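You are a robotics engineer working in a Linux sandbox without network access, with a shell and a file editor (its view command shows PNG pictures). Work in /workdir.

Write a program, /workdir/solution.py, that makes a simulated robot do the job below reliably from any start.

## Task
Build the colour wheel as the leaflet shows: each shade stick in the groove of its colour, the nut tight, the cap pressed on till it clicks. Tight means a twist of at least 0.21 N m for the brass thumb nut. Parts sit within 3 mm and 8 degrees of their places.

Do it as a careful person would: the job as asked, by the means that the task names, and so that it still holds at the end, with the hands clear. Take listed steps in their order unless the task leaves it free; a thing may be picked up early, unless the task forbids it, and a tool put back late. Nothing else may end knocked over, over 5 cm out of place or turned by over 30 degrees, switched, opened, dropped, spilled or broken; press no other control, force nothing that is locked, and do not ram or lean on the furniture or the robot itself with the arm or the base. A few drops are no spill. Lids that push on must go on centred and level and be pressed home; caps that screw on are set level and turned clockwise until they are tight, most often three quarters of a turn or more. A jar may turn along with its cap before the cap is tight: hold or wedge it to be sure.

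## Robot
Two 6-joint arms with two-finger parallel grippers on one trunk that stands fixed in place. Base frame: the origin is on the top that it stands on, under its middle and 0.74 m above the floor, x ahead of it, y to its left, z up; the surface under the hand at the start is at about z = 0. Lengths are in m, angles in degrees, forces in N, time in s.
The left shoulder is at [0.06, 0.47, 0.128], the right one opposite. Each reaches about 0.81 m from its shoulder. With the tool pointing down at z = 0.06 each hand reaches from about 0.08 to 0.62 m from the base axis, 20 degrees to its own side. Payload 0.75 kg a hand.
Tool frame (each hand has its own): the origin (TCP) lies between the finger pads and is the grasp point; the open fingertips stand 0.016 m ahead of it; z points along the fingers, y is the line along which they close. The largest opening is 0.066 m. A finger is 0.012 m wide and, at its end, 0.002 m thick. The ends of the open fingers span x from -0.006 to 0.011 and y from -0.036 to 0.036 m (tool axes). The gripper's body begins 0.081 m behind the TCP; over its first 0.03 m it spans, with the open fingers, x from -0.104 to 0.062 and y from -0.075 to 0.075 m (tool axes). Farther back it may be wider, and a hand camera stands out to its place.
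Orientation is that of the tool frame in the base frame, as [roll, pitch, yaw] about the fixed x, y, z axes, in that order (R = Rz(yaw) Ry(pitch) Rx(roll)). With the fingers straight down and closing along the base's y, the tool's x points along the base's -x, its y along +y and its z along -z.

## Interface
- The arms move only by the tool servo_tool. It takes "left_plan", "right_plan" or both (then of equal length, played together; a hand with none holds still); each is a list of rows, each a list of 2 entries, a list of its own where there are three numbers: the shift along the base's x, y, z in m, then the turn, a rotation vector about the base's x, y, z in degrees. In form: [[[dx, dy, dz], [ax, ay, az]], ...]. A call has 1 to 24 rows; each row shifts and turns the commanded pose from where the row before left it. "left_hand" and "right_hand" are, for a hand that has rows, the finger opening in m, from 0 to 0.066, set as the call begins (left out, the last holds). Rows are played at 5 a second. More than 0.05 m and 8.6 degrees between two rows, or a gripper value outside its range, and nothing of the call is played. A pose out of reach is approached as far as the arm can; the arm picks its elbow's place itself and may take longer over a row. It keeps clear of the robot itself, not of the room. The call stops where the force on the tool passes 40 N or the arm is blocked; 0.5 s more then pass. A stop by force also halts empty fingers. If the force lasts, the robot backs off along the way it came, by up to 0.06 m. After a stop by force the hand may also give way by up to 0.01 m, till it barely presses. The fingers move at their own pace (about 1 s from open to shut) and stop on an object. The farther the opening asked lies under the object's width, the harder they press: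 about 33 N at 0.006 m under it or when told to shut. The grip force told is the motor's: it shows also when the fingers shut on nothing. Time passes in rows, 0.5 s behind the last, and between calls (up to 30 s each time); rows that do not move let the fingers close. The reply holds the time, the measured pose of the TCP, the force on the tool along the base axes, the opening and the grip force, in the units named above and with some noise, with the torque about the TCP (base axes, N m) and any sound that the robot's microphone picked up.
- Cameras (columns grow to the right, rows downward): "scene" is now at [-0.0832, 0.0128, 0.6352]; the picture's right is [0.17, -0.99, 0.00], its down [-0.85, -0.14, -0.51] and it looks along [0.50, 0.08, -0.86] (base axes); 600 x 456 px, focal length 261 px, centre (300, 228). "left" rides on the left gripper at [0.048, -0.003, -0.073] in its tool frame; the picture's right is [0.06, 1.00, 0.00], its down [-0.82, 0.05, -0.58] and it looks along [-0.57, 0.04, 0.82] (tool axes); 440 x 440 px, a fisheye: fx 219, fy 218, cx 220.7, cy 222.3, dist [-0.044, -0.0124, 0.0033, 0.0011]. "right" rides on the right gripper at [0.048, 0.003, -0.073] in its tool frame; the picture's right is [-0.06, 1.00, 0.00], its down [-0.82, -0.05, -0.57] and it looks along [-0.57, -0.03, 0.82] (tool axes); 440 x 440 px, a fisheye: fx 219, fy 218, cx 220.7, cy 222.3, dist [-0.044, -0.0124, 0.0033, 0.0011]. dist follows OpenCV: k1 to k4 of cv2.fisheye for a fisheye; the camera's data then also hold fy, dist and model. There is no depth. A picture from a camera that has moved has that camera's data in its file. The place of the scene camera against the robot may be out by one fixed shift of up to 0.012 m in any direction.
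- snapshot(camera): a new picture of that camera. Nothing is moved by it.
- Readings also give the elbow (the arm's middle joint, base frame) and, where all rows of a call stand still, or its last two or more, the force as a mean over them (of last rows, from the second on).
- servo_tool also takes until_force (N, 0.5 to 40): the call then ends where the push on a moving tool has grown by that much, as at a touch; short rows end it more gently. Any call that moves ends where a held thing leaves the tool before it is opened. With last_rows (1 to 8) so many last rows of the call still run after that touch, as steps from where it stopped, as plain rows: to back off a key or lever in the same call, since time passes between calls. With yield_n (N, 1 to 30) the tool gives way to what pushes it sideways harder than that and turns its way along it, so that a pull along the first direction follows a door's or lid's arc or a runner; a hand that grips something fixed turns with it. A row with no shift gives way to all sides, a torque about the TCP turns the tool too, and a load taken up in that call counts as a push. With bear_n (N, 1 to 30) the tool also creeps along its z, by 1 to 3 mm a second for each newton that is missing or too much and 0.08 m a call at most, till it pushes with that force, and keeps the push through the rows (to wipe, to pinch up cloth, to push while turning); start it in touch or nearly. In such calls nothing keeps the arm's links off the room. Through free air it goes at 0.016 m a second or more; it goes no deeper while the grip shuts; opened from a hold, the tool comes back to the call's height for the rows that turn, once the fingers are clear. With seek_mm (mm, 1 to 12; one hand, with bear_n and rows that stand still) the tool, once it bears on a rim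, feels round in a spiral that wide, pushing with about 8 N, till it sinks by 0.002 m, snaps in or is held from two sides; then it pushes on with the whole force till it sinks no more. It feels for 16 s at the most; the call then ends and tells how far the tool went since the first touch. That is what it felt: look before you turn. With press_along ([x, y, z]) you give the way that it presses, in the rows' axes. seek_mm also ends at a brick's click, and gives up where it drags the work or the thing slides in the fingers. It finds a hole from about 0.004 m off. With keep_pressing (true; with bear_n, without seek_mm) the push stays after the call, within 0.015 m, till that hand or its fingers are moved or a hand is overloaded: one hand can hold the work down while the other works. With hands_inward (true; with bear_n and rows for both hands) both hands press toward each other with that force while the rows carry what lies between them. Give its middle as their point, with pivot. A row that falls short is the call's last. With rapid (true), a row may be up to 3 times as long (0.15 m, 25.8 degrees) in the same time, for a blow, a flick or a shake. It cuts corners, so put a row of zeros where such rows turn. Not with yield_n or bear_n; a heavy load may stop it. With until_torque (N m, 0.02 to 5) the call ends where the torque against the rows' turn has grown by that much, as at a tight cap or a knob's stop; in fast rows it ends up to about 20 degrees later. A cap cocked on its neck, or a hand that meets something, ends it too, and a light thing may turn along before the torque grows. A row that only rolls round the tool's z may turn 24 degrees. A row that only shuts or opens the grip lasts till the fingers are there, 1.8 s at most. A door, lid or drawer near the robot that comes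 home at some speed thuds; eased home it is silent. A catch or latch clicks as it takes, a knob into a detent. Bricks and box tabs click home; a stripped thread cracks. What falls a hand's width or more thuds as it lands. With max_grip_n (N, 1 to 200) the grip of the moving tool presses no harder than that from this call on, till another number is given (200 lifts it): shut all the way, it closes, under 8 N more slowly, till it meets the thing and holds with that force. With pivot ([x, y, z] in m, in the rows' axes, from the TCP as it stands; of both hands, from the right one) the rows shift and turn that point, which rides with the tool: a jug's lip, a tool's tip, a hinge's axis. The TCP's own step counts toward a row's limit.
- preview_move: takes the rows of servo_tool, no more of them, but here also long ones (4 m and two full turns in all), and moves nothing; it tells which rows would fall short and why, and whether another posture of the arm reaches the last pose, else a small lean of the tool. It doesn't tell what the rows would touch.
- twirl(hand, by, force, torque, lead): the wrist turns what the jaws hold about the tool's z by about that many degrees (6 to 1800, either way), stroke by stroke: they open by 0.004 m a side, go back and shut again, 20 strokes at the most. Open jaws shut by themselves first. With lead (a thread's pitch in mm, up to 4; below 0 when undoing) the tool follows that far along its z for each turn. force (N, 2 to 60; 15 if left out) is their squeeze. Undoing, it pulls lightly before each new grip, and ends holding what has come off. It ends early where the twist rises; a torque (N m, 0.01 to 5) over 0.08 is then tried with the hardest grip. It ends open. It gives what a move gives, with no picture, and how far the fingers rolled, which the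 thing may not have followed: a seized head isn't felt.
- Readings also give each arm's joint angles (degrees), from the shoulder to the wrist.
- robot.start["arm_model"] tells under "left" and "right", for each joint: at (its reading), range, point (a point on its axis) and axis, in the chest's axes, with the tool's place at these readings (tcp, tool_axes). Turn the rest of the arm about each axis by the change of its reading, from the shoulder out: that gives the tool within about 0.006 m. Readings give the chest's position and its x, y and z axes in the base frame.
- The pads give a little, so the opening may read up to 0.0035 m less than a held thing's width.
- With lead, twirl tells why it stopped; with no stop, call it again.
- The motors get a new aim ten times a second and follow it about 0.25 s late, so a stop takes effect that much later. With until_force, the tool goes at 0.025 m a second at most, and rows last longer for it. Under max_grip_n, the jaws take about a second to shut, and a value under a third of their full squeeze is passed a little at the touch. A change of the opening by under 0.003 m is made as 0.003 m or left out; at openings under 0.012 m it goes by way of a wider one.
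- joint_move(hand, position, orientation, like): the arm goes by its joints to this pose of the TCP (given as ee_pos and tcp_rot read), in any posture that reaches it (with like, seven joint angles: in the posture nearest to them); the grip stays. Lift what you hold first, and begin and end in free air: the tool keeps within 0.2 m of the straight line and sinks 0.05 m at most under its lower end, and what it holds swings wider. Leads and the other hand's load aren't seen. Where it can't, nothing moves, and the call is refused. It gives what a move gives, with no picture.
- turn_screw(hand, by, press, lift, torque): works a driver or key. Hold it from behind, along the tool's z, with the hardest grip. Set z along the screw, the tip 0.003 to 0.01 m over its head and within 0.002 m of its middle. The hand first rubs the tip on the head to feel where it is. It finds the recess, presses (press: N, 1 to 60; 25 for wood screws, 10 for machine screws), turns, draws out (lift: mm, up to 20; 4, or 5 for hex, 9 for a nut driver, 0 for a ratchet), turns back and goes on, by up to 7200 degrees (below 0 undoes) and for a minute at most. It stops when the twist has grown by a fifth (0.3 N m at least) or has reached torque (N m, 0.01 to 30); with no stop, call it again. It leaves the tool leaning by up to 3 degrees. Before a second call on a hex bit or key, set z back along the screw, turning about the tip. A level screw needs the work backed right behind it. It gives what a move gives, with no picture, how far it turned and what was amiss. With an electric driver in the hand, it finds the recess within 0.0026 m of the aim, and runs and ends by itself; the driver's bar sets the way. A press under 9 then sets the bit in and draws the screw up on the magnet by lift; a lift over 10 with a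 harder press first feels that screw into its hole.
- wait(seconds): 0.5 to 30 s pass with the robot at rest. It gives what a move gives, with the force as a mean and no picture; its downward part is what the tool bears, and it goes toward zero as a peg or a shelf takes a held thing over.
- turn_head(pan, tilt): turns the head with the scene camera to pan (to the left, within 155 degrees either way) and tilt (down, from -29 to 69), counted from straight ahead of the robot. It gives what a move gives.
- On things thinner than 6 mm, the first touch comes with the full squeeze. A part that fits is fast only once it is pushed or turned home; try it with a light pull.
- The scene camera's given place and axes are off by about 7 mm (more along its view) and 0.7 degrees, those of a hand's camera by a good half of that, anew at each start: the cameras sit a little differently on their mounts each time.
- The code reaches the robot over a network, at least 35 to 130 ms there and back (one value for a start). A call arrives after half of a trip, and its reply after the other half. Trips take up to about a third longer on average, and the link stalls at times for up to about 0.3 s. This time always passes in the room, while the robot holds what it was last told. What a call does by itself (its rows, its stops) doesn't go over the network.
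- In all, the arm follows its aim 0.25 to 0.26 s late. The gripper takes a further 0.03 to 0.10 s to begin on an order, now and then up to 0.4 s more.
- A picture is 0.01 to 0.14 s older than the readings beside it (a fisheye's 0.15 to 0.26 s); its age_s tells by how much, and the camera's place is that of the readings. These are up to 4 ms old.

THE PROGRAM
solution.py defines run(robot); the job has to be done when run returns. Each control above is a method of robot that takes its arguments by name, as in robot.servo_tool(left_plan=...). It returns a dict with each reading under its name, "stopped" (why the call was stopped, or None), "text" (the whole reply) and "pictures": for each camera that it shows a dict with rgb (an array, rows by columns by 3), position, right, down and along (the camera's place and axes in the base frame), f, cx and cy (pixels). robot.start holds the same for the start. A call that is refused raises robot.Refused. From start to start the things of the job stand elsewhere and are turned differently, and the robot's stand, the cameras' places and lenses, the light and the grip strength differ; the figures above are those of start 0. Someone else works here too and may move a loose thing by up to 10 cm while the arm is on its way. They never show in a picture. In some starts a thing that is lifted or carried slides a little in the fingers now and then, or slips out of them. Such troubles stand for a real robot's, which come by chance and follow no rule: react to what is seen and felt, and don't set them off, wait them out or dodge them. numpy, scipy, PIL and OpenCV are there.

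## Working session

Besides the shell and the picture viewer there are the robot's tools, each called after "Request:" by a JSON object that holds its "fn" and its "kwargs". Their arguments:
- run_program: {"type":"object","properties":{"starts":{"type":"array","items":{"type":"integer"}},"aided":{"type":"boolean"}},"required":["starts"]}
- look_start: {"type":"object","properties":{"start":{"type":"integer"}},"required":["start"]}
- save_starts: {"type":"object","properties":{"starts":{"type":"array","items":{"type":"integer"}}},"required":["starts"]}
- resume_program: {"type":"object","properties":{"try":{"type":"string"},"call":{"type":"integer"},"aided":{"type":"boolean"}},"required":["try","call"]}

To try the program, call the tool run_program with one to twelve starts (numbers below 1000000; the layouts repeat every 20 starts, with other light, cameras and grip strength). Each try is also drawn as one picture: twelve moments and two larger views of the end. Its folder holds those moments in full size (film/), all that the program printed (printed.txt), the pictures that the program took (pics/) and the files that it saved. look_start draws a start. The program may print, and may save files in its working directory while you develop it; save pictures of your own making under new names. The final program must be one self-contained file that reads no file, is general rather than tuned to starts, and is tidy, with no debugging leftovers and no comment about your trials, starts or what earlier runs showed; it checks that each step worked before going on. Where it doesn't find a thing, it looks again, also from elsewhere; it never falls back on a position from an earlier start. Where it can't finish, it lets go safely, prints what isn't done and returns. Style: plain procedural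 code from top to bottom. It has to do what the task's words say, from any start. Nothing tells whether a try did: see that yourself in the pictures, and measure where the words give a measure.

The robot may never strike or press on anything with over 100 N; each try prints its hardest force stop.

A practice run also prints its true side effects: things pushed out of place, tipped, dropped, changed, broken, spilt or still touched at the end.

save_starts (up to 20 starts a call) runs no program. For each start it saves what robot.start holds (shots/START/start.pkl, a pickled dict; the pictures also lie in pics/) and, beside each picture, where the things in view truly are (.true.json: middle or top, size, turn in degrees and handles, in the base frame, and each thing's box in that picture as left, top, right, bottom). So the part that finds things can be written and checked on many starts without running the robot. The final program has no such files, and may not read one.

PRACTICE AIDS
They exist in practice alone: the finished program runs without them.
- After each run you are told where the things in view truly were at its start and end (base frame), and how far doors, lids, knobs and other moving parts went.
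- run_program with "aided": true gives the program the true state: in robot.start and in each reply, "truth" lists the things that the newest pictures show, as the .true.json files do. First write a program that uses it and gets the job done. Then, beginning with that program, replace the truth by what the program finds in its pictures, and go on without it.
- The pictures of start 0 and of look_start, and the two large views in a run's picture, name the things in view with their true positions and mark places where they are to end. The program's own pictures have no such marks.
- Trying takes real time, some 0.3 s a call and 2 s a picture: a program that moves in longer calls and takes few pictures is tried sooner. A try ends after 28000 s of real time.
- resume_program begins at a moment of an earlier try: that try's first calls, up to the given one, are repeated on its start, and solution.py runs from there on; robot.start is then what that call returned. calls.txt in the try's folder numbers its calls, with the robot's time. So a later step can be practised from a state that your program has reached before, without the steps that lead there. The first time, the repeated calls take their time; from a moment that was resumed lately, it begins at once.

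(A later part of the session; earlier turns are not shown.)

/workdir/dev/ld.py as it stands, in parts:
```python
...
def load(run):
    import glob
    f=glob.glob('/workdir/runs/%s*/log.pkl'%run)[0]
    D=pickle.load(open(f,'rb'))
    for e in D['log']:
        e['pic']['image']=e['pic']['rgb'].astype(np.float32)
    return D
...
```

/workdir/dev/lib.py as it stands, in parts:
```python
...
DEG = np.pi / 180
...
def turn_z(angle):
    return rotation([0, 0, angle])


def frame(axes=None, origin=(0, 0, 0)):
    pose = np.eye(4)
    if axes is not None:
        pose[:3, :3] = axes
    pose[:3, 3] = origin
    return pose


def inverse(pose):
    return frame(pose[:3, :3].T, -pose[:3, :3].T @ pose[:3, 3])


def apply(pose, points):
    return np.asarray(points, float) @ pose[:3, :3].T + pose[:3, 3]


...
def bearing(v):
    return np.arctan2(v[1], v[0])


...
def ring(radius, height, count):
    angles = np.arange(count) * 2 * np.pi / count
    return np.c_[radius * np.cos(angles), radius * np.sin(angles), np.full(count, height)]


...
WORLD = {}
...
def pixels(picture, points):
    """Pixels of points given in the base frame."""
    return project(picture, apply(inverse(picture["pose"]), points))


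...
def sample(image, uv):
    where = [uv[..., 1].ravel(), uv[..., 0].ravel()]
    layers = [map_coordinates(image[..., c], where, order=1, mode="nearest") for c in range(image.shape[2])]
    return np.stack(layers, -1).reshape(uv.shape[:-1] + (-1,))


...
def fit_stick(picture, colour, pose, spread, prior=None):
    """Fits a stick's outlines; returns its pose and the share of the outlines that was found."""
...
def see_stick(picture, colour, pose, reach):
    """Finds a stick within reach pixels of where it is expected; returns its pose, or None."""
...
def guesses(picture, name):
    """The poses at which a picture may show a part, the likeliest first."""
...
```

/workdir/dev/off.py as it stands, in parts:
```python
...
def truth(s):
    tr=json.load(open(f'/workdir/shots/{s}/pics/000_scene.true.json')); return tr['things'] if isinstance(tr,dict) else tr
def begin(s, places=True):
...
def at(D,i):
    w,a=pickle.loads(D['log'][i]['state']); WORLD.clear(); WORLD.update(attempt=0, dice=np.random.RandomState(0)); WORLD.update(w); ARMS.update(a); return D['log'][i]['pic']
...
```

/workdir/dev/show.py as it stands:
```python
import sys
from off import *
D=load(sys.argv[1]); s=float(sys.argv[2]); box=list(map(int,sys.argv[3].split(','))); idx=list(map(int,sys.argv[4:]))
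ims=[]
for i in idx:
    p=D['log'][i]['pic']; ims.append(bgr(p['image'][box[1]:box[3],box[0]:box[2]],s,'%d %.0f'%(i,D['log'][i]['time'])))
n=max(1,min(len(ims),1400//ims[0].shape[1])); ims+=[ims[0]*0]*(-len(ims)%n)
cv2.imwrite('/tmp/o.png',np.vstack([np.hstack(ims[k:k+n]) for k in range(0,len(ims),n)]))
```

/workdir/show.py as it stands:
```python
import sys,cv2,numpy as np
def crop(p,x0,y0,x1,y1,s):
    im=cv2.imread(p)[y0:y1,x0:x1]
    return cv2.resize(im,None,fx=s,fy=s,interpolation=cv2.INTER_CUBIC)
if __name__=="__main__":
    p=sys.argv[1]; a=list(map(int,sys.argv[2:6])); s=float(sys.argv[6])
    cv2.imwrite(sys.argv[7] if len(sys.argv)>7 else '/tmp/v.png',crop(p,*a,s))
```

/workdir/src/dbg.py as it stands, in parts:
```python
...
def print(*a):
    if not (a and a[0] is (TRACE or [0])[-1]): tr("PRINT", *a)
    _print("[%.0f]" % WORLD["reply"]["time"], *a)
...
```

```bash
cd /workdir && grep -n "BUILT grey" -A48 runs/039_start105/trace.txt | cut -c1-170; grep -n "teal" runs/039_start105/trace.txt | cut -c1-170 | head -20
```

```text
599:[612] BUILT grey call 453
600-[612] PLAN white 1.2 1.2 right [63.   0.   9.7] [180.   7. 180.]
601-[620]   travel right [ 389.4 -305.3   68.8] [179.6   9.1  89. ] err [-0.8 -1.9 -1.5] [-0.3  0.2 -0. ] F [1.6 1.8 5.3]
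602-[620] look 119 right call 457
603-[620]    see white None at None
604-[620] PRINT Trouble with the white stick: the white stick is not where it was.
605-[627]   travel right [ 240. -340.  230.] [180.   0. 180.] err [-0.4 -0.3 -0.2] [ 0.   0.1 -0.1] F [ 2.2  0.4 -6.5]
606-[627] look 120 scene call 462
607-[633]   travel right [434.6 -20.5 114.1] [ 180.    15.  -129.8] err [0.4 0.6 1.8] [ 0.3 -0.1  0.3] F [-10.7 -14.4  -3. ]
608-[633] look 121 right call 464
609-[633]    wheel [ 0.6 -0.2  0.5] [-0.  -0.   0.1] 88
610-[633]    see white None at None
611-[633]    misplaced white [inf inf inf inf]
612-[638]   travel right [ 240. -340.  230.] [180.   0. 180.] err [ 0.1 -1.1 -1.3] [-0.2  0.  -0.1] F [6.3 5.4 3.6]
613-[638] look 122 scene call 466
614-[651]   travel left [360.5 177.7  74.3] [180.    0.  107.1] err [-0.6 -0.1  1. ] [ 0.1  0.1 -0.1] F [-8.3  9.1 -0.9]
615-[651] look 123 left call 469
616-[651]    see white None at None
617-[651]    see white [6.8 0.8 5.7] [ 0.1 -0.8 -2.4] at [528.4 131.4  15.2] [  0.1  -0.8 -26.4]
618-[651]   INSPECT white [357.4 163.2  20. ] [ 0.  0. 96.] True
619-[651] PLAN white inf inf None None
620-[651] PRINT Trouble with the white stick: no hand can bring the white stick to its place.
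621-[664]   travel left [240. 340. 230.] [180.   0. 180.] err [0.2 0.3 0. ] [ 0.1  0.2 -0.1] F [ 3.4 -3.1 -2.1]
622-[664] look 124 scene call 473
623-[670]   travel left [413.8  -0.7 130.2] [180.   30.  126.9] err [ 3.  -2.1  3.7] [-0.2 -0.1 -0.1] F [-7.6 12.1 -1.4]
624-[670] look 125 left call 475
625-[670]    wheel [ 0.4  0.6 -0.3] [-0.  -0.1  0. ] 128
626-[670]    see white None at None
627-[670]    misplaced white [inf inf inf inf]
628-[672]   travel left [541.1 129.8 126.5] [180.   15.  144.7] err [ 1.4 -1.2  1.3] [-0.   0.1 -0.1] F [-18.3  12.3  -4.3]
629-[672] look 126 left call 477
630-[672]    see white None at None
631-[672]    see white None at None
632-[672]    see white None at None
633-[672]    see white None at None
634-[672]    see white None at None
635-[672]    see white None at None
636-[672]   INSPECT white [528.4 131.4  15.2] [  0.    0.  -26.4] False
637-[683]   travel left [240. 340. 230.] [180.   0. 180.] err [0.8 1.7 2.3] [-0.2  0.   0.2] F [ 6.1 -6.8  3.7]
638-[683] look 127 scene call 479
639-[694]   travel left [360.5 177.7  74.3] [180.    0.  107.1] err [-0.3  0.  -1.2] [ 0.2  0.1 -0.2] F [-5.6  6.   1.2]
640-[694] look 128 left call 482
641-[694]    see white [6.8 0.5 6.1] [ 0.1 -0.6 -2. ] at [528.2 131.1  15.6] [  0.1  -0.6 -26. ]
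642-[694]   INSPECT white [357.4 163.2  20. ] [ 0.  0. 96.] True
643-[694] PLAN white inf inf None None
644-[694] PRINT Trouble with the white stick: no hand can bring the white stick to its place.
645-[705]   travel left [240. 340. 230.] [180.   0. 180.] err [ 0.   1.7 -0.8] [0.1 0.1 0.2] F [ 4.3 -3.6 -1.7]
646-[705] look 129 scene call 486
647-[711]   travel right [434.6 -20.5 114.1] [ 180.    15.  -129.8] err [-0.6 -0.7  0.1] [ 0.3 -0.2  0.2] F [-12.4 -15.3  -4.1]
89:[75]    see teal [-2.   0.2  1.3] [-0.6  0.5 -0.8] at [ 346.2 -251.    21.3] [ -0.6   0.5 -90.8]
107:[85]    see teal [-1.5  1.5  0.5] [-1.3 -0.9 -0.1] at [484.5 159.5  20.5] [-1.3 -0.9 89.9]
298:[273] PLAN teal inf inf None None
299:[273] PLAN teal 1.0 1.0 right [65.  0. 14.] [180.   0. 180.]
303:[283]    see teal [1.  1.5 0.5] [-0.1  0.2 -1. ] at [483.  160.5  21. ] [-1.4 -0.8 89. ]
306:[285]    see teal [-0.3  0.2  0.4] [-0.4 -1.1 -0.1] at [482.8 160.2  21.4] [-0.4 -1.1 88.9]
310:[291]    see teal [ 0.4  0.7 -0. ] [ 0.2 -1.2  0.3] at [483.4 160.1  39.9] [ 0.1 -1.1 89.1]
312:[291] PLAN teal 1.0 1.0 right [65.  0. 14.] [180.   0. 180.]
315:[299]    see teal [ 0.  -0.  -0.1] [0.2 0.1 0.1] at [97.8 -0.1 23.9] [ 0.2  0.1 -0. ]
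321:[306]    see teal [  0.3  -1.1 -10.9] [-0.5 -1.3 -0.3] at [97.7 -1.1  2.7] [-0.6 -1.3 -0.2]
322:[306] PLAN teal 1.0 1.0 right [65.  0. 14.] [180.   0. 180.]
326:[316]    see teal None at None
327:[316] PRINT Trouble with the teal stick: the teal stick is not where it was.
333:[328]    see teal None at None
334:[328]    misplaced teal [inf inf inf inf]
339:[344]    see teal [ 1.3 -0.4 -6.6] [-0.5 -0.1  3.2] at [122.9 -55.8   2.9] [-0.5 -0.1 -8.8]
340:[344]   INSPECT teal [115.7 -57.1  20. ] [  0.   0. -12.] True
341:[344] PLAN teal 2.2 1.6 right [65.  0. 14.] [180.   0. 180.]
344:[357]    see teal [ 0.  -1.4  1.1] [-0.2  1.4 -0. ] at [122.7 -57.2   4. ] [-0.2  1.4 -8.8]
347:[359]    see teal [ 0.1  0.1 -0.5] [0.1 0.3 0. ] at [122.9 -57.1   3.5] [ 0.1  0.3 -8.8]
```

```bash
cd /workdir && sed -n 78,116p runs/039_start105/trace.txt | cut -c1-150; grep -n "white" runs/039_start114/trace.txt | cut -c1-150 | head; grep -n "^\[[0-9]*\] look" runs/039_start105/trace.txt | sed -n 18,24p
```

```text
[70] look 19 scene call 46
[75]   travel right [ 377.1 -316.2  140. ] [180.  -8.  90.] err [0.1 0.5 0.2] [-0.1  0.   0.1] F [-9.3 -3.3 -1.3]
[75] look 20 right call 48
[75]    see red [-0.5  0.9  1.6] [ 1.2  1.5 -0.9] at [ 434.9 -252.5   21.6] [  1.2   1.5 -90.9]
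[75]    see red [-1.8 -0.5  1.5] [ 1.7  1.1 -1. ] at [ 479.5 -253.2   21.5] [  1.7   1.1 -91. ]
[75]    see red None at None
[75]    see red [-1.5 -2.1 -2.5] [-1.3 -0.2 -0.2] at [ 255.9 -249.5   17.5] [ -1.3  -0.2 -90.2]
[75]    see orange [-0.5  0.9  1.6] [ 1.2  1.5 -0.9] at [ 434.9 -252.5   21.6] [  1.2   1.5 -90.9]
[75]    see yellow None at None
[75]    see yellow [-0.6  0.   1.1] [-1.6  1.  -1.1] at [ 302.  -250.4   21.1] [ -1.6   1.  -91.1]
[75]    see green [-0.6  0.   1.1] [-1.6  1.  -1.1] at [ 302.  -250.4   21.1] [ -1.6   1.  -91.1]
[75]    see teal [-2.   0.2  1.3] [-0.6  0.5 -0.8] at [ 346.2 -251.    21.3] [ -0.6   0.5 -90.8]
[75]    see blue [-2.   0.2  1.3] [-0.6  0.5 -0.8] at [ 346.2 -251.    21.3] [ -0.6   0.5 -90.8]
[75]    see purple [-1.8 -0.5  1.5] [ 1.7  1.1 -1. ] at [ 479.5 -253.2   21.5] [  1.7   1.1 -91. ]
[75]    see pink [ 0.1 -0.5  1.5] [ 1.6  1.1 -1. ] at [ 479.5 -253.1   21.5] [  1.6   1.1 -91. ]
[75]    see brown [ 0.6 -2.  -2.3] [-1.3 -0.1 -0.3] at [ 256.  -249.6   17.7] [ -1.3  -0.1 -90.3]
[75]    see black None at None
[75]    see black None at None
[75]    see black None at None
[75]    see black None at None
[75]    see black None at None
[75]    see black None at None
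[75]    see grey [0.7 0.4 1.4] [ 0.4 -0.2 -0.9] at [ 390.4 -251.7   21.4] [  0.4  -0.2 -90.9]
[75]    see white [15.7  0.5  1.8] [ 0.4 -2.1 -1. ] at [ 390.5 -242.7   21.8] [  0.4  -2.1 -91. ]
[81]   travel right [ 240. -340.  230.] [180.   0. 180.] err [ 2.7  0.5 -0.8] [ 0.  -0.1 -0.1] F [ 4.2  2.2 -3.6]
[85]   travel left [377.1 223.8 140. ] [-180.   -8.  -90.] err [-1.7 -0.2 -0.4] [-0.1  0.1 -0.2] F [-9.3  7.6 -1.8]
[85] look 21 left call 51
[85]    see red [-0.2  0.5 -0. ] [-0.3  0.1 -1. ] at [395.5 160.8  20. ] [-0.3  0.1 89. ]
[85]    see yellow [-0.   2.1 -1.3] [ 1.5 -0.1 -1.2] at [261.9 163.   18.7] [ 1.5 -0.1 88.8]
[85]    see teal [-1.5  1.5  0.5] [-1.3 -0.9 -0.1] at [484.5 159.5  20.5] [-1.3 -0.9 89.9]
[85]    see purple [-0.6  1.2  0.4] [ 1.5  1.4 -0.7] at [306.8 162.4  20.4] [ 1.5  1.4 89.3]
[85]    see black [-0.8 -0.1  0.2] [-0.8 -0.5 -0.7] at [440.1 160.2  20.2] [-0.8 -0.5 89.3]
[85] READY call 51 [373.1 -57.2  49.1] [-0.1 -0.3 -1. ] 17
[85] PLAN red inf inf None None
[85] PLAN red 1.0 1.0 right [65.  0. 14.] [180.   0. 180.]
[91]   travel left [396.6 223.9  64.6] [-179.7    6.9  -91. ] err [-0.1  0.5  1. ] [-0.1 -0.1 -0.2] F [ 2.4 -1.4  5.3]
[91] look 22 left call 54
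[91]    see red [0.3 0.5 0.5] [ 0.2 -0.8 -0. ] at [395.  161.1  20.5] [-0.2 -0.6 88.9]
[94]    step err [0.2 0.1 1.2] [-0.   0.1 -0.2] F [-0.6  0.5  3.8]
102:[73]    see white [13.8  0.9 -1.4] [ 0.6 -2.3 -0.1] at [ 338.9 -184.8   18.6] [  0.6  -2.3 -90.1]
561:[536] PLAN white 3.7 3.5 right [63.   0.   9.7] [180.   7. 180.]
565:[544]    see white None at None
566:[544] PRINT Trouble with the white stick: the white stick is not where it was.
572:[556]    see white [ 0.4 -0.   2.2] [ 0.  -0.5  0. ] at [356.5  12.3  48.9] [ 0.2 -0.1 42.1]
573:[556]    misplaced white [0.4  2.23 0.48 0.05]
578:[572]    see white [-6.5  4.5  5.8] [-0.6 -1.9 -5.5] at [291.6 216.3  15.3] [-0.6 -1.9 90.5]
579:[572]   INSPECT white [293.4 215.2  20. ] [ 0.  0. 96.] True
580:[572] PLAN white 1.3 1.3 left [63.   0.   9.7] [180.   7. 180.]
583:[586]    see white [0.6 2.3 1.1] [-0.  -0.2 -0.5] at [289.4 216.8  16.5] [-0.  -0.2 90.1]
70:[63] look 17 right call 42
74:[65] look 18 right call 44
78:[70] look 19 scene call 46
80:[75] look 20 right call 48
104:[85] look 21 left call 51
114:[91] look 22 left call 54
117:[94] look 23 left call 57
```

```bash
cd /workdir/dev && python show.py 039_start105 1.5 0,0,440,440 20 21 123 126 && cp /tmp/o.png /tmp/a.png; grep -n "^\[556\] look" ../runs/039_start114/trace.txt
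```

```text
570:[556] look 111 left call 430
```

View /tmp/a.png

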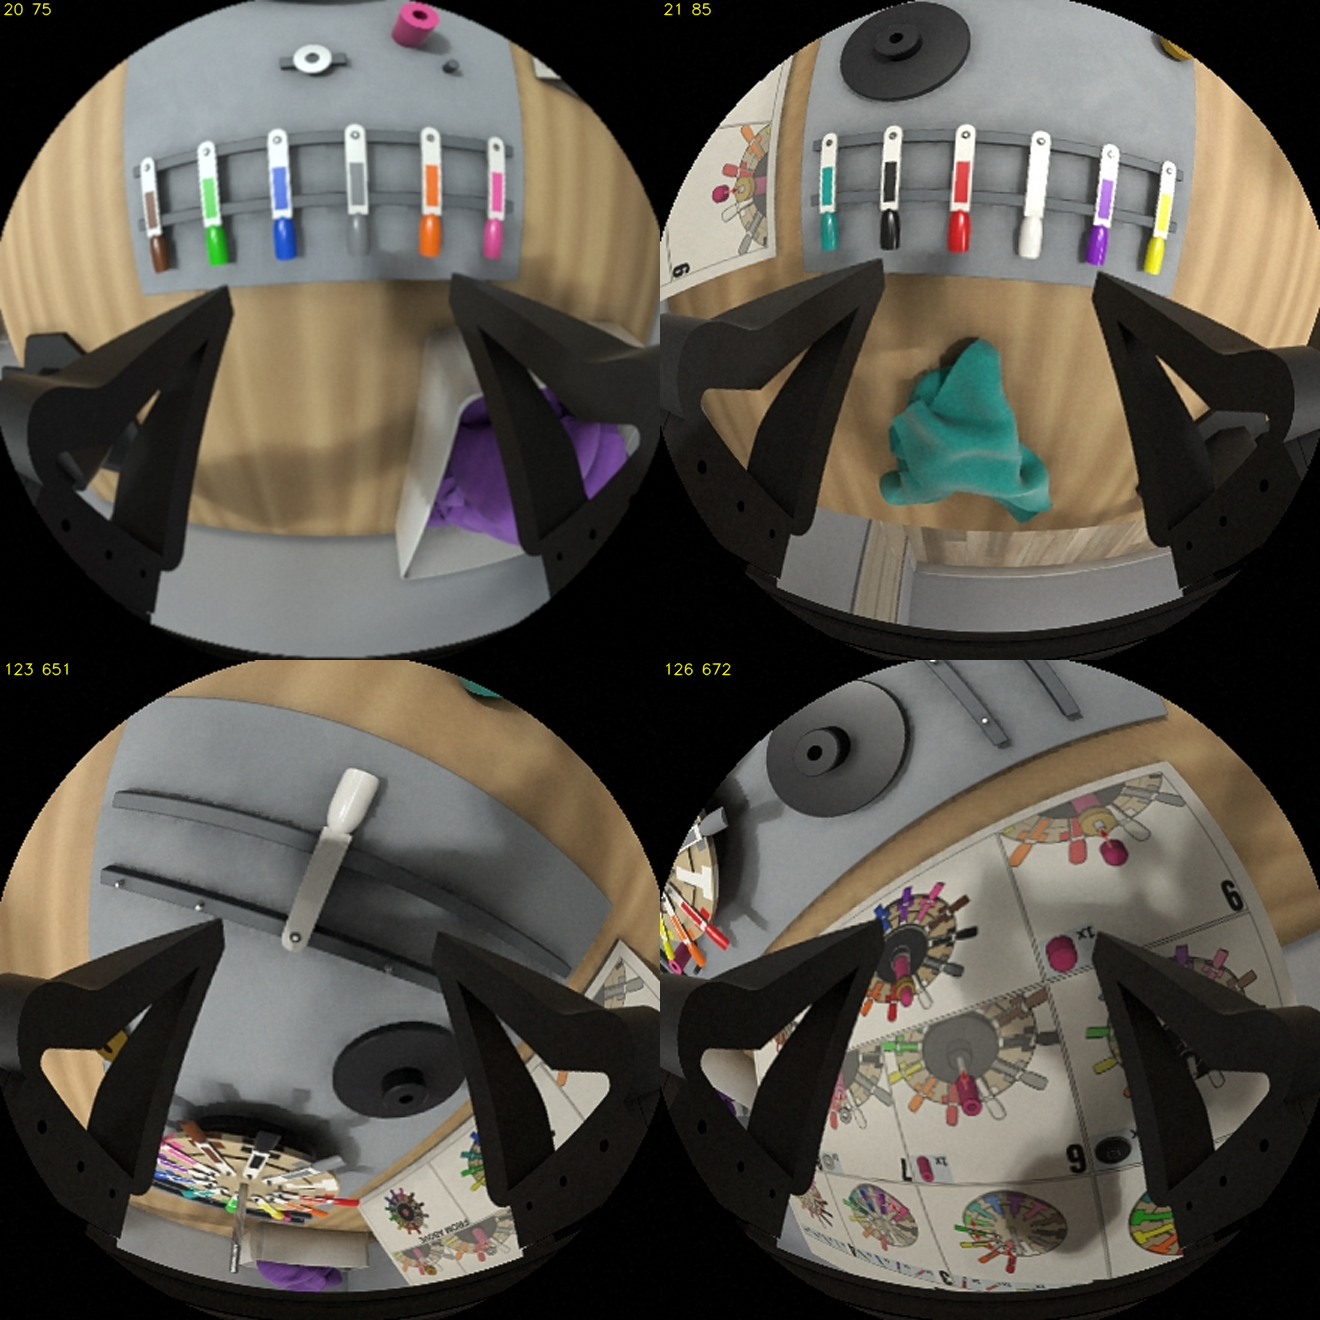

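```bash
cd /workdir/dev && cat > t_white.py <<'E'
from off import *
import re,glob
def ratio(p,pose):
    nail,left,right=(np.median(sample(p['image'],pixels(p,apply(pose,[[x,y,0] for x in np.arange(0.054,0.069,0.002)]))).min(1)) for y in (0,0.012,-0.012))
    return nail/left,nail/right
for run in sorted(glob.glob('../runs/039*')+glob.glob('../runs/031*')):
    D=load(run.split('/')[-1]); idx=None; out=[]
    for l in open(run+'/trace.txt'):
        m=re.search(r'\] look (\d+)',l)
        if m: idx=int(m.group(1))
        m=re.search(r'see white .* at \[(.*?)\] \[(.*?)\]',l)
        if m:
            pose=frame(Rotation.from_euler('xyz',list(map(float,m.group(2).split())),degrees=True).as_matrix(),np.array(list(map(float,m.group(1).split())))/1e3)
            p=D['log'][idx]['pic']; out.append('%d:%.1f/%.1f'%(idx,*ratio(p,pose)))
    print(run[-12:],' '.join(out))
D=load('039_start105'); p=at(D,123)
for g in guesses(p,'white'):
    print(g[:3,3].round(4),round(bearing(g[:3,0])/DEG),fit_stick(p,'white',g,np.array([0.003, 0.003, 0.004, 0.04, 0.06, 0.05]))[1], see_stick(p,'white',g,8) is not None)
g=frame(turn_z(96*DEG),[.3574,.1632,.02])
for r in (8,16,30):
    T=see_stick(p,'white',g,r); print(r,None if T is None else (T[:3,3],bearing(T[:3,0])/DEG))
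E
python t_white.py
```

```text
/031_start41 21:1.7/2.0 109:1.4/2.6 110:1.6/1.7 111:1.2/1.4 112:0.9/1.1 113:1.0/1.0 114:1.1/1.1 115:1.7/1.7
/031_start46 21:1.7/1.9 106:1.3/2.2 107:1.4/1.7 108:1.1/1.3 109:2.8/3.1 110:3.0/2.9 111:2.5/2.6 112:1.6/1.6 123:1.6/2.5
/031_start50 21:1.7/1.9 99:1.3/2.5 100:1.4/1.7 101:1.0/1.2 102:2.1/1.8 103:2.5/2.4 104:2.2/3.0 105:3.9/3.1 106:2.4/2.2 107:1.3/0.8 108:1.2/0.8 109:1.3/0.8 110:1.7/0.8 121:3.8/1.6
/031_start53 21:1.7/1.8 99:1.3/2.7 100:1.5/2.1 101:1.6/1.2 102:3.6/2.8 103:3.9/3.0 104:3.7/2.9 105:1.6/2.4
039_start100 21:1.6/1.8 104:1.2/1.8 105:1.6/1.9 106:1.1/1.2 107:3.0/3.2 108:2.6/2.9 109:3.1/3.2 110:1.7/1.7 113:1.4/3.7
039_start102 21:1.7/1.9 109:1.3/2.5 110:1.5/1.8 111:1.1/1.3 112:1.2/1.3 113:1.2/1.1 114:1.2/1.2 115:1.9/2.0 118:1.4/1.7
039_start105 20:1.3/1.1 123:1.7/17.9 128:1.5/15.6 133:2.3/1.3 138:2.1/1.3 141:9.1/8.5 146:3.2/14.5 151:5.8/2.4
039_start108 21:1.7/1.9 109:1.2/2.6 110:1.4/1.9 111:1.4/1.2 112:3.0/2.6 113:2.1/1.8 114:2.6/2.4 115:1.6/1.8 118:1.5/1.6
039_start111 21:1.6/1.8 99:1.2/2.3 100:1.5/1.7 101:1.1/1.3 102:2.0/1.8 103:2.0/1.8 104:2.4/2.1 105:1.9/2.4 106:2.1/2.0
039_start114 20:1.3/1.3 111:1.1/1.0 113:1.8/1.9 114:1.3/2.1 115:1.4/1.9 116:1.2/1.3 117:1.0/1.2 118:1.0/1.1 119:1.0/1.1 120:1.2/2.0 123:1.5/1.4
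[ 0.42 -0.42  0.05] -84 0.5357142857142857 False
[0.52 0.13 0.01] -24 0.5 True
[0.5  0.15 0.01] -24 0.48214285714285715 False
[ 0.42 -0.39  0.05] -84 0.5178571428571429 False
[0.52 0.14 0.02] -24 0.6964285714285714 True
[0.49 0.15 0.02] -24 0.5357142857142857 False
8 (array([0.35, 0.16, 0.02]), np.float64(89.13758117763047))
16 (array([0.35, 0.16, 0.02]), np.float64(89.13758117763047))
30 (array([0.35, 0.16, 0.02]), np.float64(89.13758117763047))
```

```bash
cd /workdir && grep -n "PRINT Trouble" -B16 -A8 runs/039_start108/trace.txt | cut -c1-150; sed -n '/BUILT washer/,$p' runs/039_start111/trace.txt | grep -E "wheel|misplaced|bear|PRINT|torque" | cut -c1-120 | head -64
```

```text
711-[659]    step err [-0.5  0.2 -1.3] [ 0.1 -0.1  0.3] F [ 8.3 15.9  4. ]
712-[659] look 134 right call 510
713-[659]    see sleeve [-0.1 -0.2  0.1] [-0.2  0.1 -0. ] at [320.   -2.1 139.1] [-0.3  0.2 -0.5] share 0.92
714-[659]    held [ 3.5  0.3 22.2] [ 171.3   -4.8 -119.7] in seat [ 0.1 -0.4 68.2] [-0.3  0.1 -0.3]
715-[661]    step err [ 0.2  0.2 -0.7] [ 0.2 -0.1  0. ] F [ 9.1 16.1  3.3]
716-[661] look 135 right call 513
717-[661]    see sleeve [-0.2 -0.1  0.1] [-0.1  0.2 -0. ] at [319.2  -2.  130.3] [-0.3  0.3 -0.2] share 0.87
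718-[661]    held [ 3.7  0.4 22.1] [ 171.2   -5.  -119.7] in seat [-0.7 -0.3 59.4] [-0.3  0.2 -0. ]
719-[664]    step err [0.3 0.6 1. ] [ 0.2 -0.  -0. ] F [1.2 2.6 4.3]
720-[665]    step err [ 0.5 -0.3  1. ] [ 0.2 -0.2 -0. ] F [1.1 1.7 3.8]
721-[667]    step err [0.  0.2 1.5] [0.1 0.  0.3] F [0.8 0.6 5.2]
722-[669]    fingers 0.037 0.037 0.0
723-[671] look 136 right call 522
724-[671]    wheel [-0.3  0.3 -0.3] [ 0.1 -0.1  0. ] 111
725-[671]    see sleeve [ 0.2 -0.   0.3] [-0.6  0.7 -0. ] at [319.6  -1.5  71. ] [-0.5  0.7 -0.2] share 0.72
726-[671]    misplaced sleeve [inf inf inf inf]
727:[671] PRINT Trouble with the sleeve: the sleeve is not seen in its place.
728-[677]   travel right [ 240. -340.  230.] [180.   0. 180.] err [ 0.2  0.2 -1.7] [-0.3  0.  -0.1] F [6.7 5.5 3.3]
729-[677] look 137 scene call 527
730-[683]   travel right [330.9   1.8 149.2] [-180.   15. -119.] err [0.3 0.4 0.4] [ 0.   0.1 -0.1] F [ -8.4 -13.5  -4.1]
731-[683] look 138 right call 529
732-[683]    wheel [-0.1  0.4 -0.3] [-0.1 -0.1  0. ] 134
733-[683]    see sleeve [-0.2 -0.6  2.4] [0.1 0.1 0. ] at [319.5  -2.   73. ] [-0.   0.2 -0.2] share 0.75
734-[683]    misplaced sleeve [0.65 2.37 0.18 0.  ]
735-[683] BUILT sleeve call 529
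[746]    wheel [-0.5  0.2  0.1] [ 0.1 -0.  -0. ] 73
[760]    wheel [-0.5  0.2 -0.1] [ 0.2 -0.1  0. ] 114
[760]    misplaced nut [0.43 6.78 0.12 0.  ]
[772]    wheel [-0.5 -0.3  0.4] [ 0.1 -0.2 -0.1] 96
[772]    misplaced nut [0.98 7.19 0.59 0.  ]
[772]    wheel [-0.5 -0.3  0.4] [ 0.1 -0.2 -0.1] 96
[778]    bear 13 [-0.1  2.3 13.9] depth 12
[788]      torque 0.053 q5 150.9 0.027 [-0.9 -2.3  4.8]
[798]    wheel [0.1 0.9 0.3] [ 0.1 -0.1 -1.5] 82
[798]    misplaced nut [0.46 6.73 0.24 0.  ]
[798]    wheel [0.1 0.9 0.3] [ 0.1 -0.1 -1.5] 82
[805]    bear 13 [ 1.1  6.1 13.7] depth 12
[815]      torque 0.033 q5 150.9 0.027 [-0.8 -1.1  4.2]
[825]    wheel [1.5 1.7 0.1] [-0.1  0.  -3.4] 74
[825]    wheel [1.5 1.6 0.2] [ 0.  -0.1 -3.5] 77
[825]    misplaced nut [0.86 5.32 0.59 0.  ]
[825]    wheel [ 0.   0.  -0.1] [-0.1 -0.2 -0. ] 76
[832]    bear 13 [ 1.1  5.4 13.4] depth 12
[842]      torque 0.060 q5 151.6 0.027 [-2.4 -9.7 -0.1]
[852]    wheel [ 1.   1.3 -0. ] [-0.  -0.2 -2.4] 73
[852]    misplaced nut [0.85 4.26 0.28 0.  ]
[852]    wheel [ 0.  -0.  -0.1] [-0.  -0.4 -0.1] 75
[859]    bear 13 [-0.5  7.7 14.3] depth 12
[869]      torque 0.034 q5 151.6 0.027 [-4.  -8.6 -0.1]
[880]    wheel [ 2.7  2.1 -0.8] [ 0.3  0.3 -1.8] 29
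[880]    wheel [ 2.   4.6 -0. ] [-2.9 -0.5 -3.8] 82
[880]    misplaced nut [0.9  3.29 0.54 0.  ]
[880]    wheel [-0.1 -0.1 -0.4] [-1.6 -0.2 -0.2] 66
[886]    bear 13 [ 1.7  6.6 13.2] depth 8
[896]      torque 0.121 q5 152.5 0.027 [-1.8 -8.6  0.4]
[907]    wheel [ 0.1  0.9 -0.7] [-1.7 -0.3 -1.1] 72
[907]    misplaced nut [2.92 1.78 0.35 0.  ]
[907]    wheel [ 0.1  0.9 -0.7] [-1.7 -0.3 -1.1] 72
[915]    bear 13 [ 1.4  2.7 17.3] depth 16
[925]      torque 0.068 q5 152.7 0.027 [ 0.8 -0.5  1.2]
[936]    wheel [ 0.4  1.4 -0.5] [-1.2  0.1 -1.2] 60
[936]    misplaced nut [3.2  0.88 1.1  0.  ]
[936] PRINT Trouble with the nut: the nut is not on the post.
[952]    wheel [ 1.9  1.7 -0.5] [-2.1 -0.5 -0.9] 127
[952]    wheel [ 1.8  1.9 -0.5] [-2.9 -0.7 -1.1] 130
[952]    misplaced nut [0.42 0.87 1.22 0.  ]
[958]    wheel [ 0.5  1.3 -1.1] [-2.1 -0.4 -1.1] 101
[958]    misplaced nut [2.24 1.25 1.2  0.  ]
[958]    wheel [ 0.5  1.3 -1.1] [-2.1 -0.4 -1.1] 101
[967]    bear 13 [ 1.5  7.2 15.5] depth 17
[978]      torque 0.178 q5 151.1 0.0258 [-2.6 -4.3  0.5]
[988]    wheel [ 1.6  3.3 -0.6] [-1.5 -0.3 -3.2] 64
[988]    wheel [ 1.8  3.5 -0.6] [-2.5 -0.9 -3.2] 72
[988]    misplaced nut [0.94 0.02 0.61 0.  ]
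[988]    wheel [-0.2 -0.1 -1. ] [-1.4 -0.5 -0.2] 63
[995]    bear 13 [ 0.8  4.6 14.2] depth 13
[997]    ! stopped in row 3 (right hand): the torque grew by the amount asked; the commanded pose is now the measured on
[997]      torque -0.206 q5 -127.4 0.0291 [-0.1  3.7  1.4]
[1000]    wheel [-0.2  0.2 -1.3] [-1.8 -0.7 -0.1] 72
[1000]    misplaced nut [2.13 0.12 0.25 0.  ]
[1000]    wheel [-0.2  0.2 -1.3] [-1.8 -0.7 -0.1] 72
[1007]    bear 13 [ 2.3  7.1 14.3] depth 12
[1008]      torque 0.157 q5 -145.1 0.0272 [0.8 1.6 9.8]
[1010]      torque 0.180 q5 -142.4 0.0272 [2.4 4.  9.3]
[1011]      torque 0.178 q5 -139.6 0.0272 [0.2 2.1 7.1]
[1012]      torque 0.198 q5 -136.4 0.0272 [0.9 2.3 7.2]
[1013]      torque 0.247 q5 -133.7 0.0272 [ 0.2 -1.5  7. ]
[1014]      torque 0.244 q5 -130.6 0.0272 [-1.5 -7.1  4. ]
[1016]      torque 0.295 q5 -127.6 0.027 [-0.2 -7.4  3.7]
```

```bash
cd /workdir && for s in 100 102 108 114; do echo "== $s"; sed -n '/BUILT washer/,$p' runs/039_start$s/trace.txt | grep -E "torque" | cut -c1-90 | awk '{print $3,$5,$6,$7,$8,$9,$10}' | tr '\n' ';' | cut -c1-1500; echo; done; sed -n '/BUILT nut/,$p' runs/039_start111/trace.txt | grep -vE "step|look" | cut -c1-150 | head -60; cd dev; python - <<'E'
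from off import *
for s in range(20):
    p,P=begin(s); l=(inverse(WORLD['mat'])@WORLD['wheel'])[:3,3]
    t=[t for t in truth(s) if t['name']=='wheel stand'][0]
    print(s,(l[:2]*1e3).round(),t['centre'],t.get('tilt'),t.get('size'))
E
```

```text
== 100
0.062 -153.7 0.0272 [-3.2 6.5 -0.6] ;0.012 -154.1 0.0272 [ 1.2 -1. 1.7];0.022 -153.5 0.0276 [-3.9 7.5 1.2] ;0.031 -153.8 0.0292 [-1.5 1.4 1.5] ;0.061 -153.8 0.0272 [ 0.7 -0.4 2.7];0.041 -153.7 0.0272 [-2.3 4.8 -0.7] ;0.050 -154.0 0.0288 [ 0.7 -2.1 4.4];stopped row 12 (left hand): the torque;-0.191 58.0 0.0272 [ 6.1 -8.3 4.2];0.224 143.6 0.0272 [ 8.3 -12.6 13.4];0.213 140.5 0.0272 [ 7.1 -12.7 14.5];0.284 137.6 0.0272 [-0.6 2.4 4.2] ;0.207 134.4 0.0272 [-3.6 4.3 1.7] ;0.311 131.7 0.0272 [-8.9 14.7 0.8] ;0.271 128.5 0.0272 [ 0.4 -1.6 6.6];0.312 126.0 0.0276 [ 1.1 -1.8 6.1];0.322 123.2 0.0276 [ 2.4 -4.3 8.5];0.332 120.0 0.0276 [ 1.9 -2.9 7.9];0.351 116.8 0.028 [ 0.7 -1.9 7.6];0.352 114.1 0.028 [-6.4 7.9 0.4] ;0.353 110.9 0.0284 [-5. 4.5 0.2] ;0.320 107.9 0.0288 [-7.6 9.8 0.7] ;0.339 104.7 0.0288 [-4.7 3.1 1.1] ;0.110 101.0 0.0284 [-0.8 -1.1 5.3] ;0.149 98.1 0.028 [-5.6 4.9 2.4] ;0.048 94.7 0.0276 [-2.8 -0.5 5.3] ;0.055 92.0 0.0272 [-1. -3. 6.6] ;0.136 89.0 0.0264 [-9.5 11.1 -0.2] ;0.186 86.7 0.0264 [ 3.5 -11. 12.2];0.241 83.5 0.0264 [ 0.3 -7.1 9.;0.259 80.9 0.0264 [-0.8 -6.3 9. ];0.287 77.5 0.026 [-6.6 3.5 3.1] ;0.198 74.3 0.0256 [-11.8 12.5 -0.1] ;

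== 102
0.088 149.5 0.0292 [ 8.1 12.8 7.9];0.053 149.4 0.027 [-3.6 -5.1 1.2] ;0.050 149.2 0.027 [ 7.6 10.1 5.8];0.066 149.8 0.0278 [10. 13.7 11.6] ;0.010 149.5 0.0292 [ 8. 13. 10.7];0.034 149.7 0.027 [3.6 4.8 1.4] ;0.026 149.5 0.027 [-2.1 -1.8 0.4] ;stopped row 16 (right hand): the torque;-0.224 -36.9 0.027 [-6.6 -9.9 -0.2] ;0.211 -147.5 0.0292 [ -4.8 -10. -0.2];0.121 -144.6 0.0292 [ -6.3 -10.6 -0.5];0.054 -141.2 0.0289 [ -9.9 -16.5 -1.5];0.054 -138.3 0.0285 [-11.5 -17.9 -1.1] ;0.082 -135.3 0.0281 [-13.5 -19.7 -1.8] ;-0.009 -131.9 0.0274 [2.7 4.7 4.7] ;0.162 -129.2 0.0274 [-5.1 -9.5 -0.2] ;0.251 -126.8 0.027 [-11. -18.8 -1.9] ;0.316 -124.0 0.027 [4.9 6.9 7.6] ;0.309 -120.9 0.027 [-3.8 -7.3 -0.5] ;0.334 -118.3 0.027 [ 0.5 -0.2 1.6];0.315 -115.7 0.0274 [ 0.7 -1.1 2.;0.336 -112.7 0.0274 [2.9 3.9 4.4] ;0.322 -109.3 0.0274 [10.6 15.9 12.9] ;0.342 -106.3 0.0278 [-13. -19.8 -3.1] ;0.369 -103.2 0.0281 [-12.7 -21.3 -2.8] ;0.263 -100.2 0.0285 [ 9.3 13.2 11.2];0.294 -97.2 0.0285 [-2.4 -3.2 0.3] ;0.253 -94.2 0.0289 [6.7 8. 7.8] ;0.244 -91.0 0.0289 [5.7 6.8 7. ];0.140 -87.9 0.0281 [ 1.3 -2.5 2.;0.088 -84.3 0.0274 [3.1 0.2 5.4] ;0.089 -81.6 0.027 [ -9.8 -18.3 -0.5];0.178 -78.5 0.0266 [ -2.8 -10.8 -0.1];0.185 -75.9 0.0266 [6.5 4.5 7.1] ;

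== 108
0.055 148.5 0.027 [-1.7 -2.9 1.6] ;0.013 148.8 0.0285 [-0.8 -3.5 1.9] ;0.083 148.3 0.0289 [ 5.3 8.1 11.1];0.064 148.3 0.027 [-3.1 -6.2 1.8] ;0.040 148.6 0.0289 [ 7.1 11.5 13.2];0.034 148.6 0.0289 [ -8.9 -15.1 0.1];0.084 148.7 0.027 [4.7 8.8 8.4] ;stopped row 3 (right hand): the torque;-0.208 -138.9 0.0289 [-0.1 -0.2 0. ];0.352 -149.7 0.0274 [ 7.2 10.2 13.8];0.410 -147.0 0.0274 [0.7 0.7 7.3] ;

== 114
0.030 148.5 0.029 [ -5.7 -11.1 0.1];0.063 148.0 0.0269 [3.7 5.1 2.3] ;0.032 148.2 0.0285 [-5.7 -9.2 0. ];0.042 148.3 0.029 [ 5.6 10.5 11.8];0.055 148.1 0.0269 [ -8.6 -15.5 0.2];0.022 148.0 0.0285 [ -6.9 -11.7 0.1];0.090 148.0 0.0288 [-11.2 -18.8 -0.5] ;stopped row 13 (right hand): the torque;-0.186 -55.0 0.0271 [-2.1 -5.3 0.3] ;0.152 -149.3 0.0269 [ 5.2 8.6 15.4];0.145 -146.6 0.0269 [ 1.6 2.2 10.5];0.212 -143.5 0.0271 [ -8.3 -14.4 2.3];0.256 -140.4 0.0271 [ 1.9 5.2 12.4];0.203 -137.5 0.0276 [-2.5 -4.7 7.4] ;0.214 -134.5 0.0281 [-4.5 -5.5 6. ];0.234 -131.6 0.0281 [1.5 2.2 9.1] ;0.264 -128.6 0.0281 [ 1.7 2.9 10.1];0.234 -125.5 0.0281 [1.9 2.3 9.2] ;0.283 -122.7 0.0281 [1.5 2.3 9.4] ;0.312 -119.7 0.0281 [ 4.5 8. 14.3];0.303 -117.1 0.0281 [0.7 2.6 9.6] ;0.341 -113.8 0.0281 [-0.1 -1.8 6.5] ;0.383 -110.9 0.0281 [-4.4 -8.5 5. ];0.432 -108.3 0.0283 [ 4.3 5.3 12.5];

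[1030] BUILT nut call 658
[1044]   travel right [  42.9 -112.    65. ] [-180.     0.   123.7] err [ 0.1  1.5 -2.2] [ 0.1 -0.   0.3] F [0.1 0.7 4.6]
[1044]    anyhow cap [ 40.6 -89.5   2. ] [0.1 0.  0. ] 1.0 True
[1044]   INSPECT cap [ 35.5 -90.    0. ] [0. 0. 0.] True
[1044] PLAN cap 1.2 0.5 right [ 3.4 -2.  17.7] [180. -10. 150.]
[1050]   travel right [ 44.  -91.4  54.7] [180. -10. 150.] err [ 0.3 -0.8 -0.3] [ 0.3  0.2 -0.1] F [0.  2.1 4.4]
[1050]    see cap [ 0.   0.1 -0.4] [ 0.1 -0.  -0. ] at [ 40.6 -89.4   1.6] [ 0.1 -0.   0. ] share 1.00
[1052]    see cap [-0.2 -0.1  0.2] [0.2 0.1 0. ] at [ 40.4 -89.5   1.8] [0.2 0.1 0. ] share 0.83
[1056]    fingers 0.0 0.0168 15.7
[1058]    see cap [0.2 0.9 0.5] [ 0.4 -0.2 -0. ] at [ 40.6 -88.2  19.4] [ 0.6 -0.3  0. ] share 0.79
[1058]    held [ 1.1  0.5 17.1] [175.3   8.9 149.8] in seat [-83.8 130.7 -97.9] [  1.8   4.4 -89.3]
[1066]   travel right [162.7   0.7 165.1] [-174.8  -11.1  -91.4] err [-0.5  0.2  1.6] [ 0.2 -0.   0. ] F [-0.3 -3.5  0.5]
[1066]    see cap [ 0.   0.  -0.7] [-1.9  1.4 -0. ] at [164.2  -4.  146.3] [ -5.3   4.9 119.1] share 0.91
[1066]    held [ 0.9  0.5 17.8] [173.4   7.4 149.9] in seat [-0.6 -2.  20.1] [-1.8  1.6 30. ]
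[1066]    wheel [ 1.3  0.9 -0.6] [-1.3 -0.7 -0.6] 93
[1066]    see cap [ 0.1 -0.3 -1.1] [-0.5  1.4 -0. ] at [164.6  -3.8 145.2] [ -5.8   6.3 119. ] share 0.86
[1066]    held [ 0.5  0.3 18.8] [172.9   6.1 150.1] in seat [-0.4 -2.3 19.1] [-2.3  3.  29.9]
[1068]    see cap [-0.2  0.1  0.6] [ 0.3 -0.5 -0. ] at [160.5  -3.9 137.6] [ -4.8   2.4 118.5] share 0.95
[1068]    held [ 0.8  0.3 18.2] [173.3   6.5 150. ] in seat [-0.4  2.4 11.9] [-1.2 -0.8 29.2]
[1072]    see cap [-0.4  0.2  1.5] [1.7 0.1 0. ] at [161.   -3.7 134. ] [ -3.7   3.  118.5] share 0.96
[1072]    held [ 1.4  0.4 16.7] [174.9   6.4 150. ] in seat [-0.1  2.2  8.2] [-0.1 -0.3 29.2]
[1074]    see cap [ 0.2 -0.1 -0.7] [0.8 0.2 0. ] at [160.8  -3.3 148.3] [ -2.8   3.  118.9] share 0.96
[1074]    held [ 1.1  0.4 17.4] [175.7   6.2 150. ] in seat [ 0.1  1.2 22.5] [ 0.7 -0.3 29.6]
[1076]    see cap [-0.1  0.1  0.3] [-0.1  0.5 -0. ] at [160.8  -3.5 137.5] [ -5.    3.7 118.3] share 0.82
[1076]    held [ 1.4  0.5 17.1] [175.6   5.7 150.1] in seat [-0.   2.1 11.7] [-1.4  0.5 29.1]
[1080]    see cap [-1.1  0.5  4.5] [0.8 1.3 0. ] at [160.7  -3.6 135.2] [ -5.    4.1 118.7] share 1.00
[1080]    held [ 3.1  0.4 12.8] [176.4   4.4 150.2] in seat [-0.1  2.4  9.4] [-1.4  0.8 29.5]
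[1082]    see cap [-0.1 -0.  -0. ] [-0.4  0.4 -0. ] at [160.   -3.6 146.2] [ -5.3   4.3 118.9] share 0.95
[1082]    held [ 3.1  0.4 12.8] [176.    4.1 150.2] in seat [-0.3  2.2 20.4] [-1.8  1.  29.7]
[1088]    see cap [-0.1  0.1  0.2] [-0.1  0.2 -0. ] at [161.2  -4.9 135.5] [ -5.2   3.5 118.4] share 0.82
[1088]    held [ 3.2  0.4 12.7] [175.9   3.8 150.2] in seat [-1.3  1.9  9.6] [-1.7  0.3 29.2]
[1092]    see cap [0.  0.1 0.5] [ 0.9 -1.4 -0. ] at [161.   -3.  135.1] [ -4.6   1.3 118.7] share 0.85
[1092]    held [ 3.3  0.6 12.2] [176.8   5.2 150.1] in seat [0.5 2.1 9.3] [-1.  -2.  29.3]
[1094]    see cap [ 0.  -0.1  0.3] [-1.  -0.6  0. ] at [160.5  -2.5 148.9] [ -5.6   0.6 119. ] share 0.90
[1094]    held [ 3.3  0.5 11.9] [175.8   5.8 150.1] in seat [ 0.8  1.5 23.1] [-2.  -2.7 29.6]
[1096]    see cap [ 0.  -0.  -0.1] [-0.1  0.3 -0. ] at [161.2  -1.6 135.2] [ -4.9   3.6 118.5] share 0.90
[1096]    held [ 3.2  0.5 12. ] [175.7   5.5 150.1] in seat [2.  2.  9.4] [-1.3  0.3 29.2]
[1100]    see cap [-0.2  0.2  1.2] [1.  0.6 0. ] at [160.5  -0.8 135.5] [ -4.7   3.1 118.6] share 0.95
[1100]    held [ 3.7  0.5 10.8] [176.7   4.8 150.2] in seat [2.8 2.6 9.8] [-1.1 -0.2 29.3]
[1101]    see cap [ 0.  -0.1  0.1] [0.1 0.7 0. ] at [159.5  -1.2 145.7] [ -4.3   3.8 119. ] share 0.82
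[1101]    held [ 3.6  0.5 10.7] [176.8   4.1 150.2] in seat [ 2.1  2.7 20. ] [-0.8  0.5 29.8]
[1119]    see cap [-0.   0.  -0.2] [0.4 0.2 0. ] at [159.5  -3.3 135.4] [ -4.8   3.7 118.5] share 0.95
[1119]    held [ 3.6  0.5 10.9] [177.2   3.9 150.2] in seat [0.2 3.6 9.7] [-1.2  0.4 29.3]
[1123]    see cap [-0.1  0.   0.2] [0.1 0.7 0. ] at [159.1  -2.3 134.7] [ -5.6   3.  118.4] share 0.86
[1123]    held [ 3.7  0.5 10.8] [177.3   3.2 150.2] in seat [1.3 4.1 9.1] [-2.  -0.2 29.2]
[1125]    see cap [-0.  -0.   0.1] [0.2 0.1 0. ] at [158.9  -1.5 149.8] [ -5.4   3.1 118.5] share 1.00
[1125]    held [ 3.7  0.5 10.6] [177.5   3.  150.2] in seat [ 1.8  3.  24.2] [-1.8 -0.2 29.2]
[1146]    see cap [-0.1  0.1 -0.1] [0.1 0.5 0. ] at [161.5  -3.4 135.9] [ -5.    3.8 118.7] share 0.88
[1146]    held [ 3.8  0.5 10.8] [177.6   2.5 150.3] in seat [ 0.2  1.6 10.1] [-1.4  0.5 29.5]
[1150]    see cap [-0.1  0.1  0.3] [0.8 0.1 0. ] at [161.6  -2.4 135.4] [ -4.8   2.5 118.5] share 0.88
[1150]    held [ 3.9  0.5 10.5] [178.4   2.4 150.3] in seat [1.2 1.5 9.5] [-1.2 -0.8 29.2]
[1152] PRINT Trouble with the cap: the cap does not go on.
[1154] PLAN cap 0.2 0.0 left [ 1.9 -0.5 18.2] [180.   0. 165.]
[1154] PLAN cap 0.5 0.1 right [-1.   1.7 18.2] [180.   0. -60.]
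[1154] PLAN cap 0.2 0.1 right [ 0.5  1.9 18.2] [ 180.    0. -105.]
[1154] PLAN cap 0.4 0.3 right [-0.5  1.9 18.2] [180.   0. -75.]
[1154] PLAN cap 0.4 0.3 right [-0.5  1.9 18.2] [180.   0. -75.]
[1154] PLAN cap 0.6 0.3 left [-1.4 -1.4 18.2] [180.   0.  45.]
[1154] PLAN cap 0.4 0.2 right [ 1.4  1.4 18.2] [-180.    0. -135.]
[1166]   travel right [313.6 -62.7  43.3] [179.8  -2.9 150.3] err [1.3 2.  1.4] [0.1 0.  0.2] F [1.  1.2 4. ]
0 [  0. -12.] [0.319, 0.002, 0.071] 0 [0.164, 0.164, 0.126]
1 [  0. -12.] [0.365, -0.002, 0.071] 0 [0.164, 0.164, 0.126]
2 [  0. -12.] [0.365, -0.002, 0.071] 0 [0.164, 0.164, 0.126]
3 [ 18. -31.] [0.283, -0.021, 0.071] 0 [0.164, 0.164, 0.126]
4 [-81.  34.] [0.234, 0.044, 0.071] 0 [0.164, 0.164, 0.126]
5 [  0. -12.] [0.365, -0.052, 0.071] 0 [0.164, 0.164, 0.126]
6 [  0. -12.] [0.265, -0.052, 0.071] 0 [0.164, 0.164, 0.126]
7 [-122.   -7.] [0.193, 0.003, 0.071] 0 [0.164, 0.164, 0.126]
8 [  0. -12.] [0.315, -0.002, 0.071] 0 [0.164, 0.164, 0.126]
9 [  0. -12.] [0.365, -0.052, 0.071] 0 [0.164, 0.164, 0.126]
10 [-98.  16.] [0.267, -0.024, 0.071] 0 [0.164, 0.164, 0.126]
11 [-137.  -19.] [0.178, -0.008, 0.07] 5 [0.164, 0.164, 0.126]
12 [ -0. -12.] [0.37, 0.007, 0.071] 0 [0.164, 0.164, 0.126]
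13 [  0. -12.] [0.27, 0.002, 0.071] 0 [0.164, 0.164, 0.126]
14 [ 17. -22.] [0.332, -0.012, 0.071] 0 [0.164, 0.164, 0.126]
15 [  0. -12.] [0.315, -0.002, 0.071] 0 [0.164, 0.164, 0.126]
16 [  0. -12.] [0.265, -0.002, 0.071] 0 [0.164, 0.164, 0.126]
17 [ -1. -12.] [0.317, 0.002, 0.071] 0 [0.164, 0.164, 0.126]
18 [-113.    5.] [0.252, -0.034, 0.071] 0 [0.164, 0.164, 0.126]
19 [  0. -12.] [0.265, -0.052, 0.071] 0 [0.164, 0.164, 0.126]
```

```bash
cd /workdir/dev && python show.py 039_start108 2 90,20,350,280 135 136 138 && cp /tmp/o.png /tmp/a.png && python - <<'E'
from off import *
D=load('039_start108'); p=at(D,136)
pose=frame(None,[.3196,-.0015,.071-0.0])
print(sample(p['image'],pixels(p,apply(pose,ring(0.0077,0.036,12)))).round())
E
```

```text
[[46. 19. 32.]
 [43. 47. 48.]
 [68. 75. 76.]
 [60. 31. 45.]
 [67. 28. 46.]
 [61. 27. 44.]
 [52. 24. 37.]
 [42. 19. 30.]
 [38. 18. 28.]
 [39. 18. 28.]
 [48. 21. 33.]
 [49. 22. 33.]]
```

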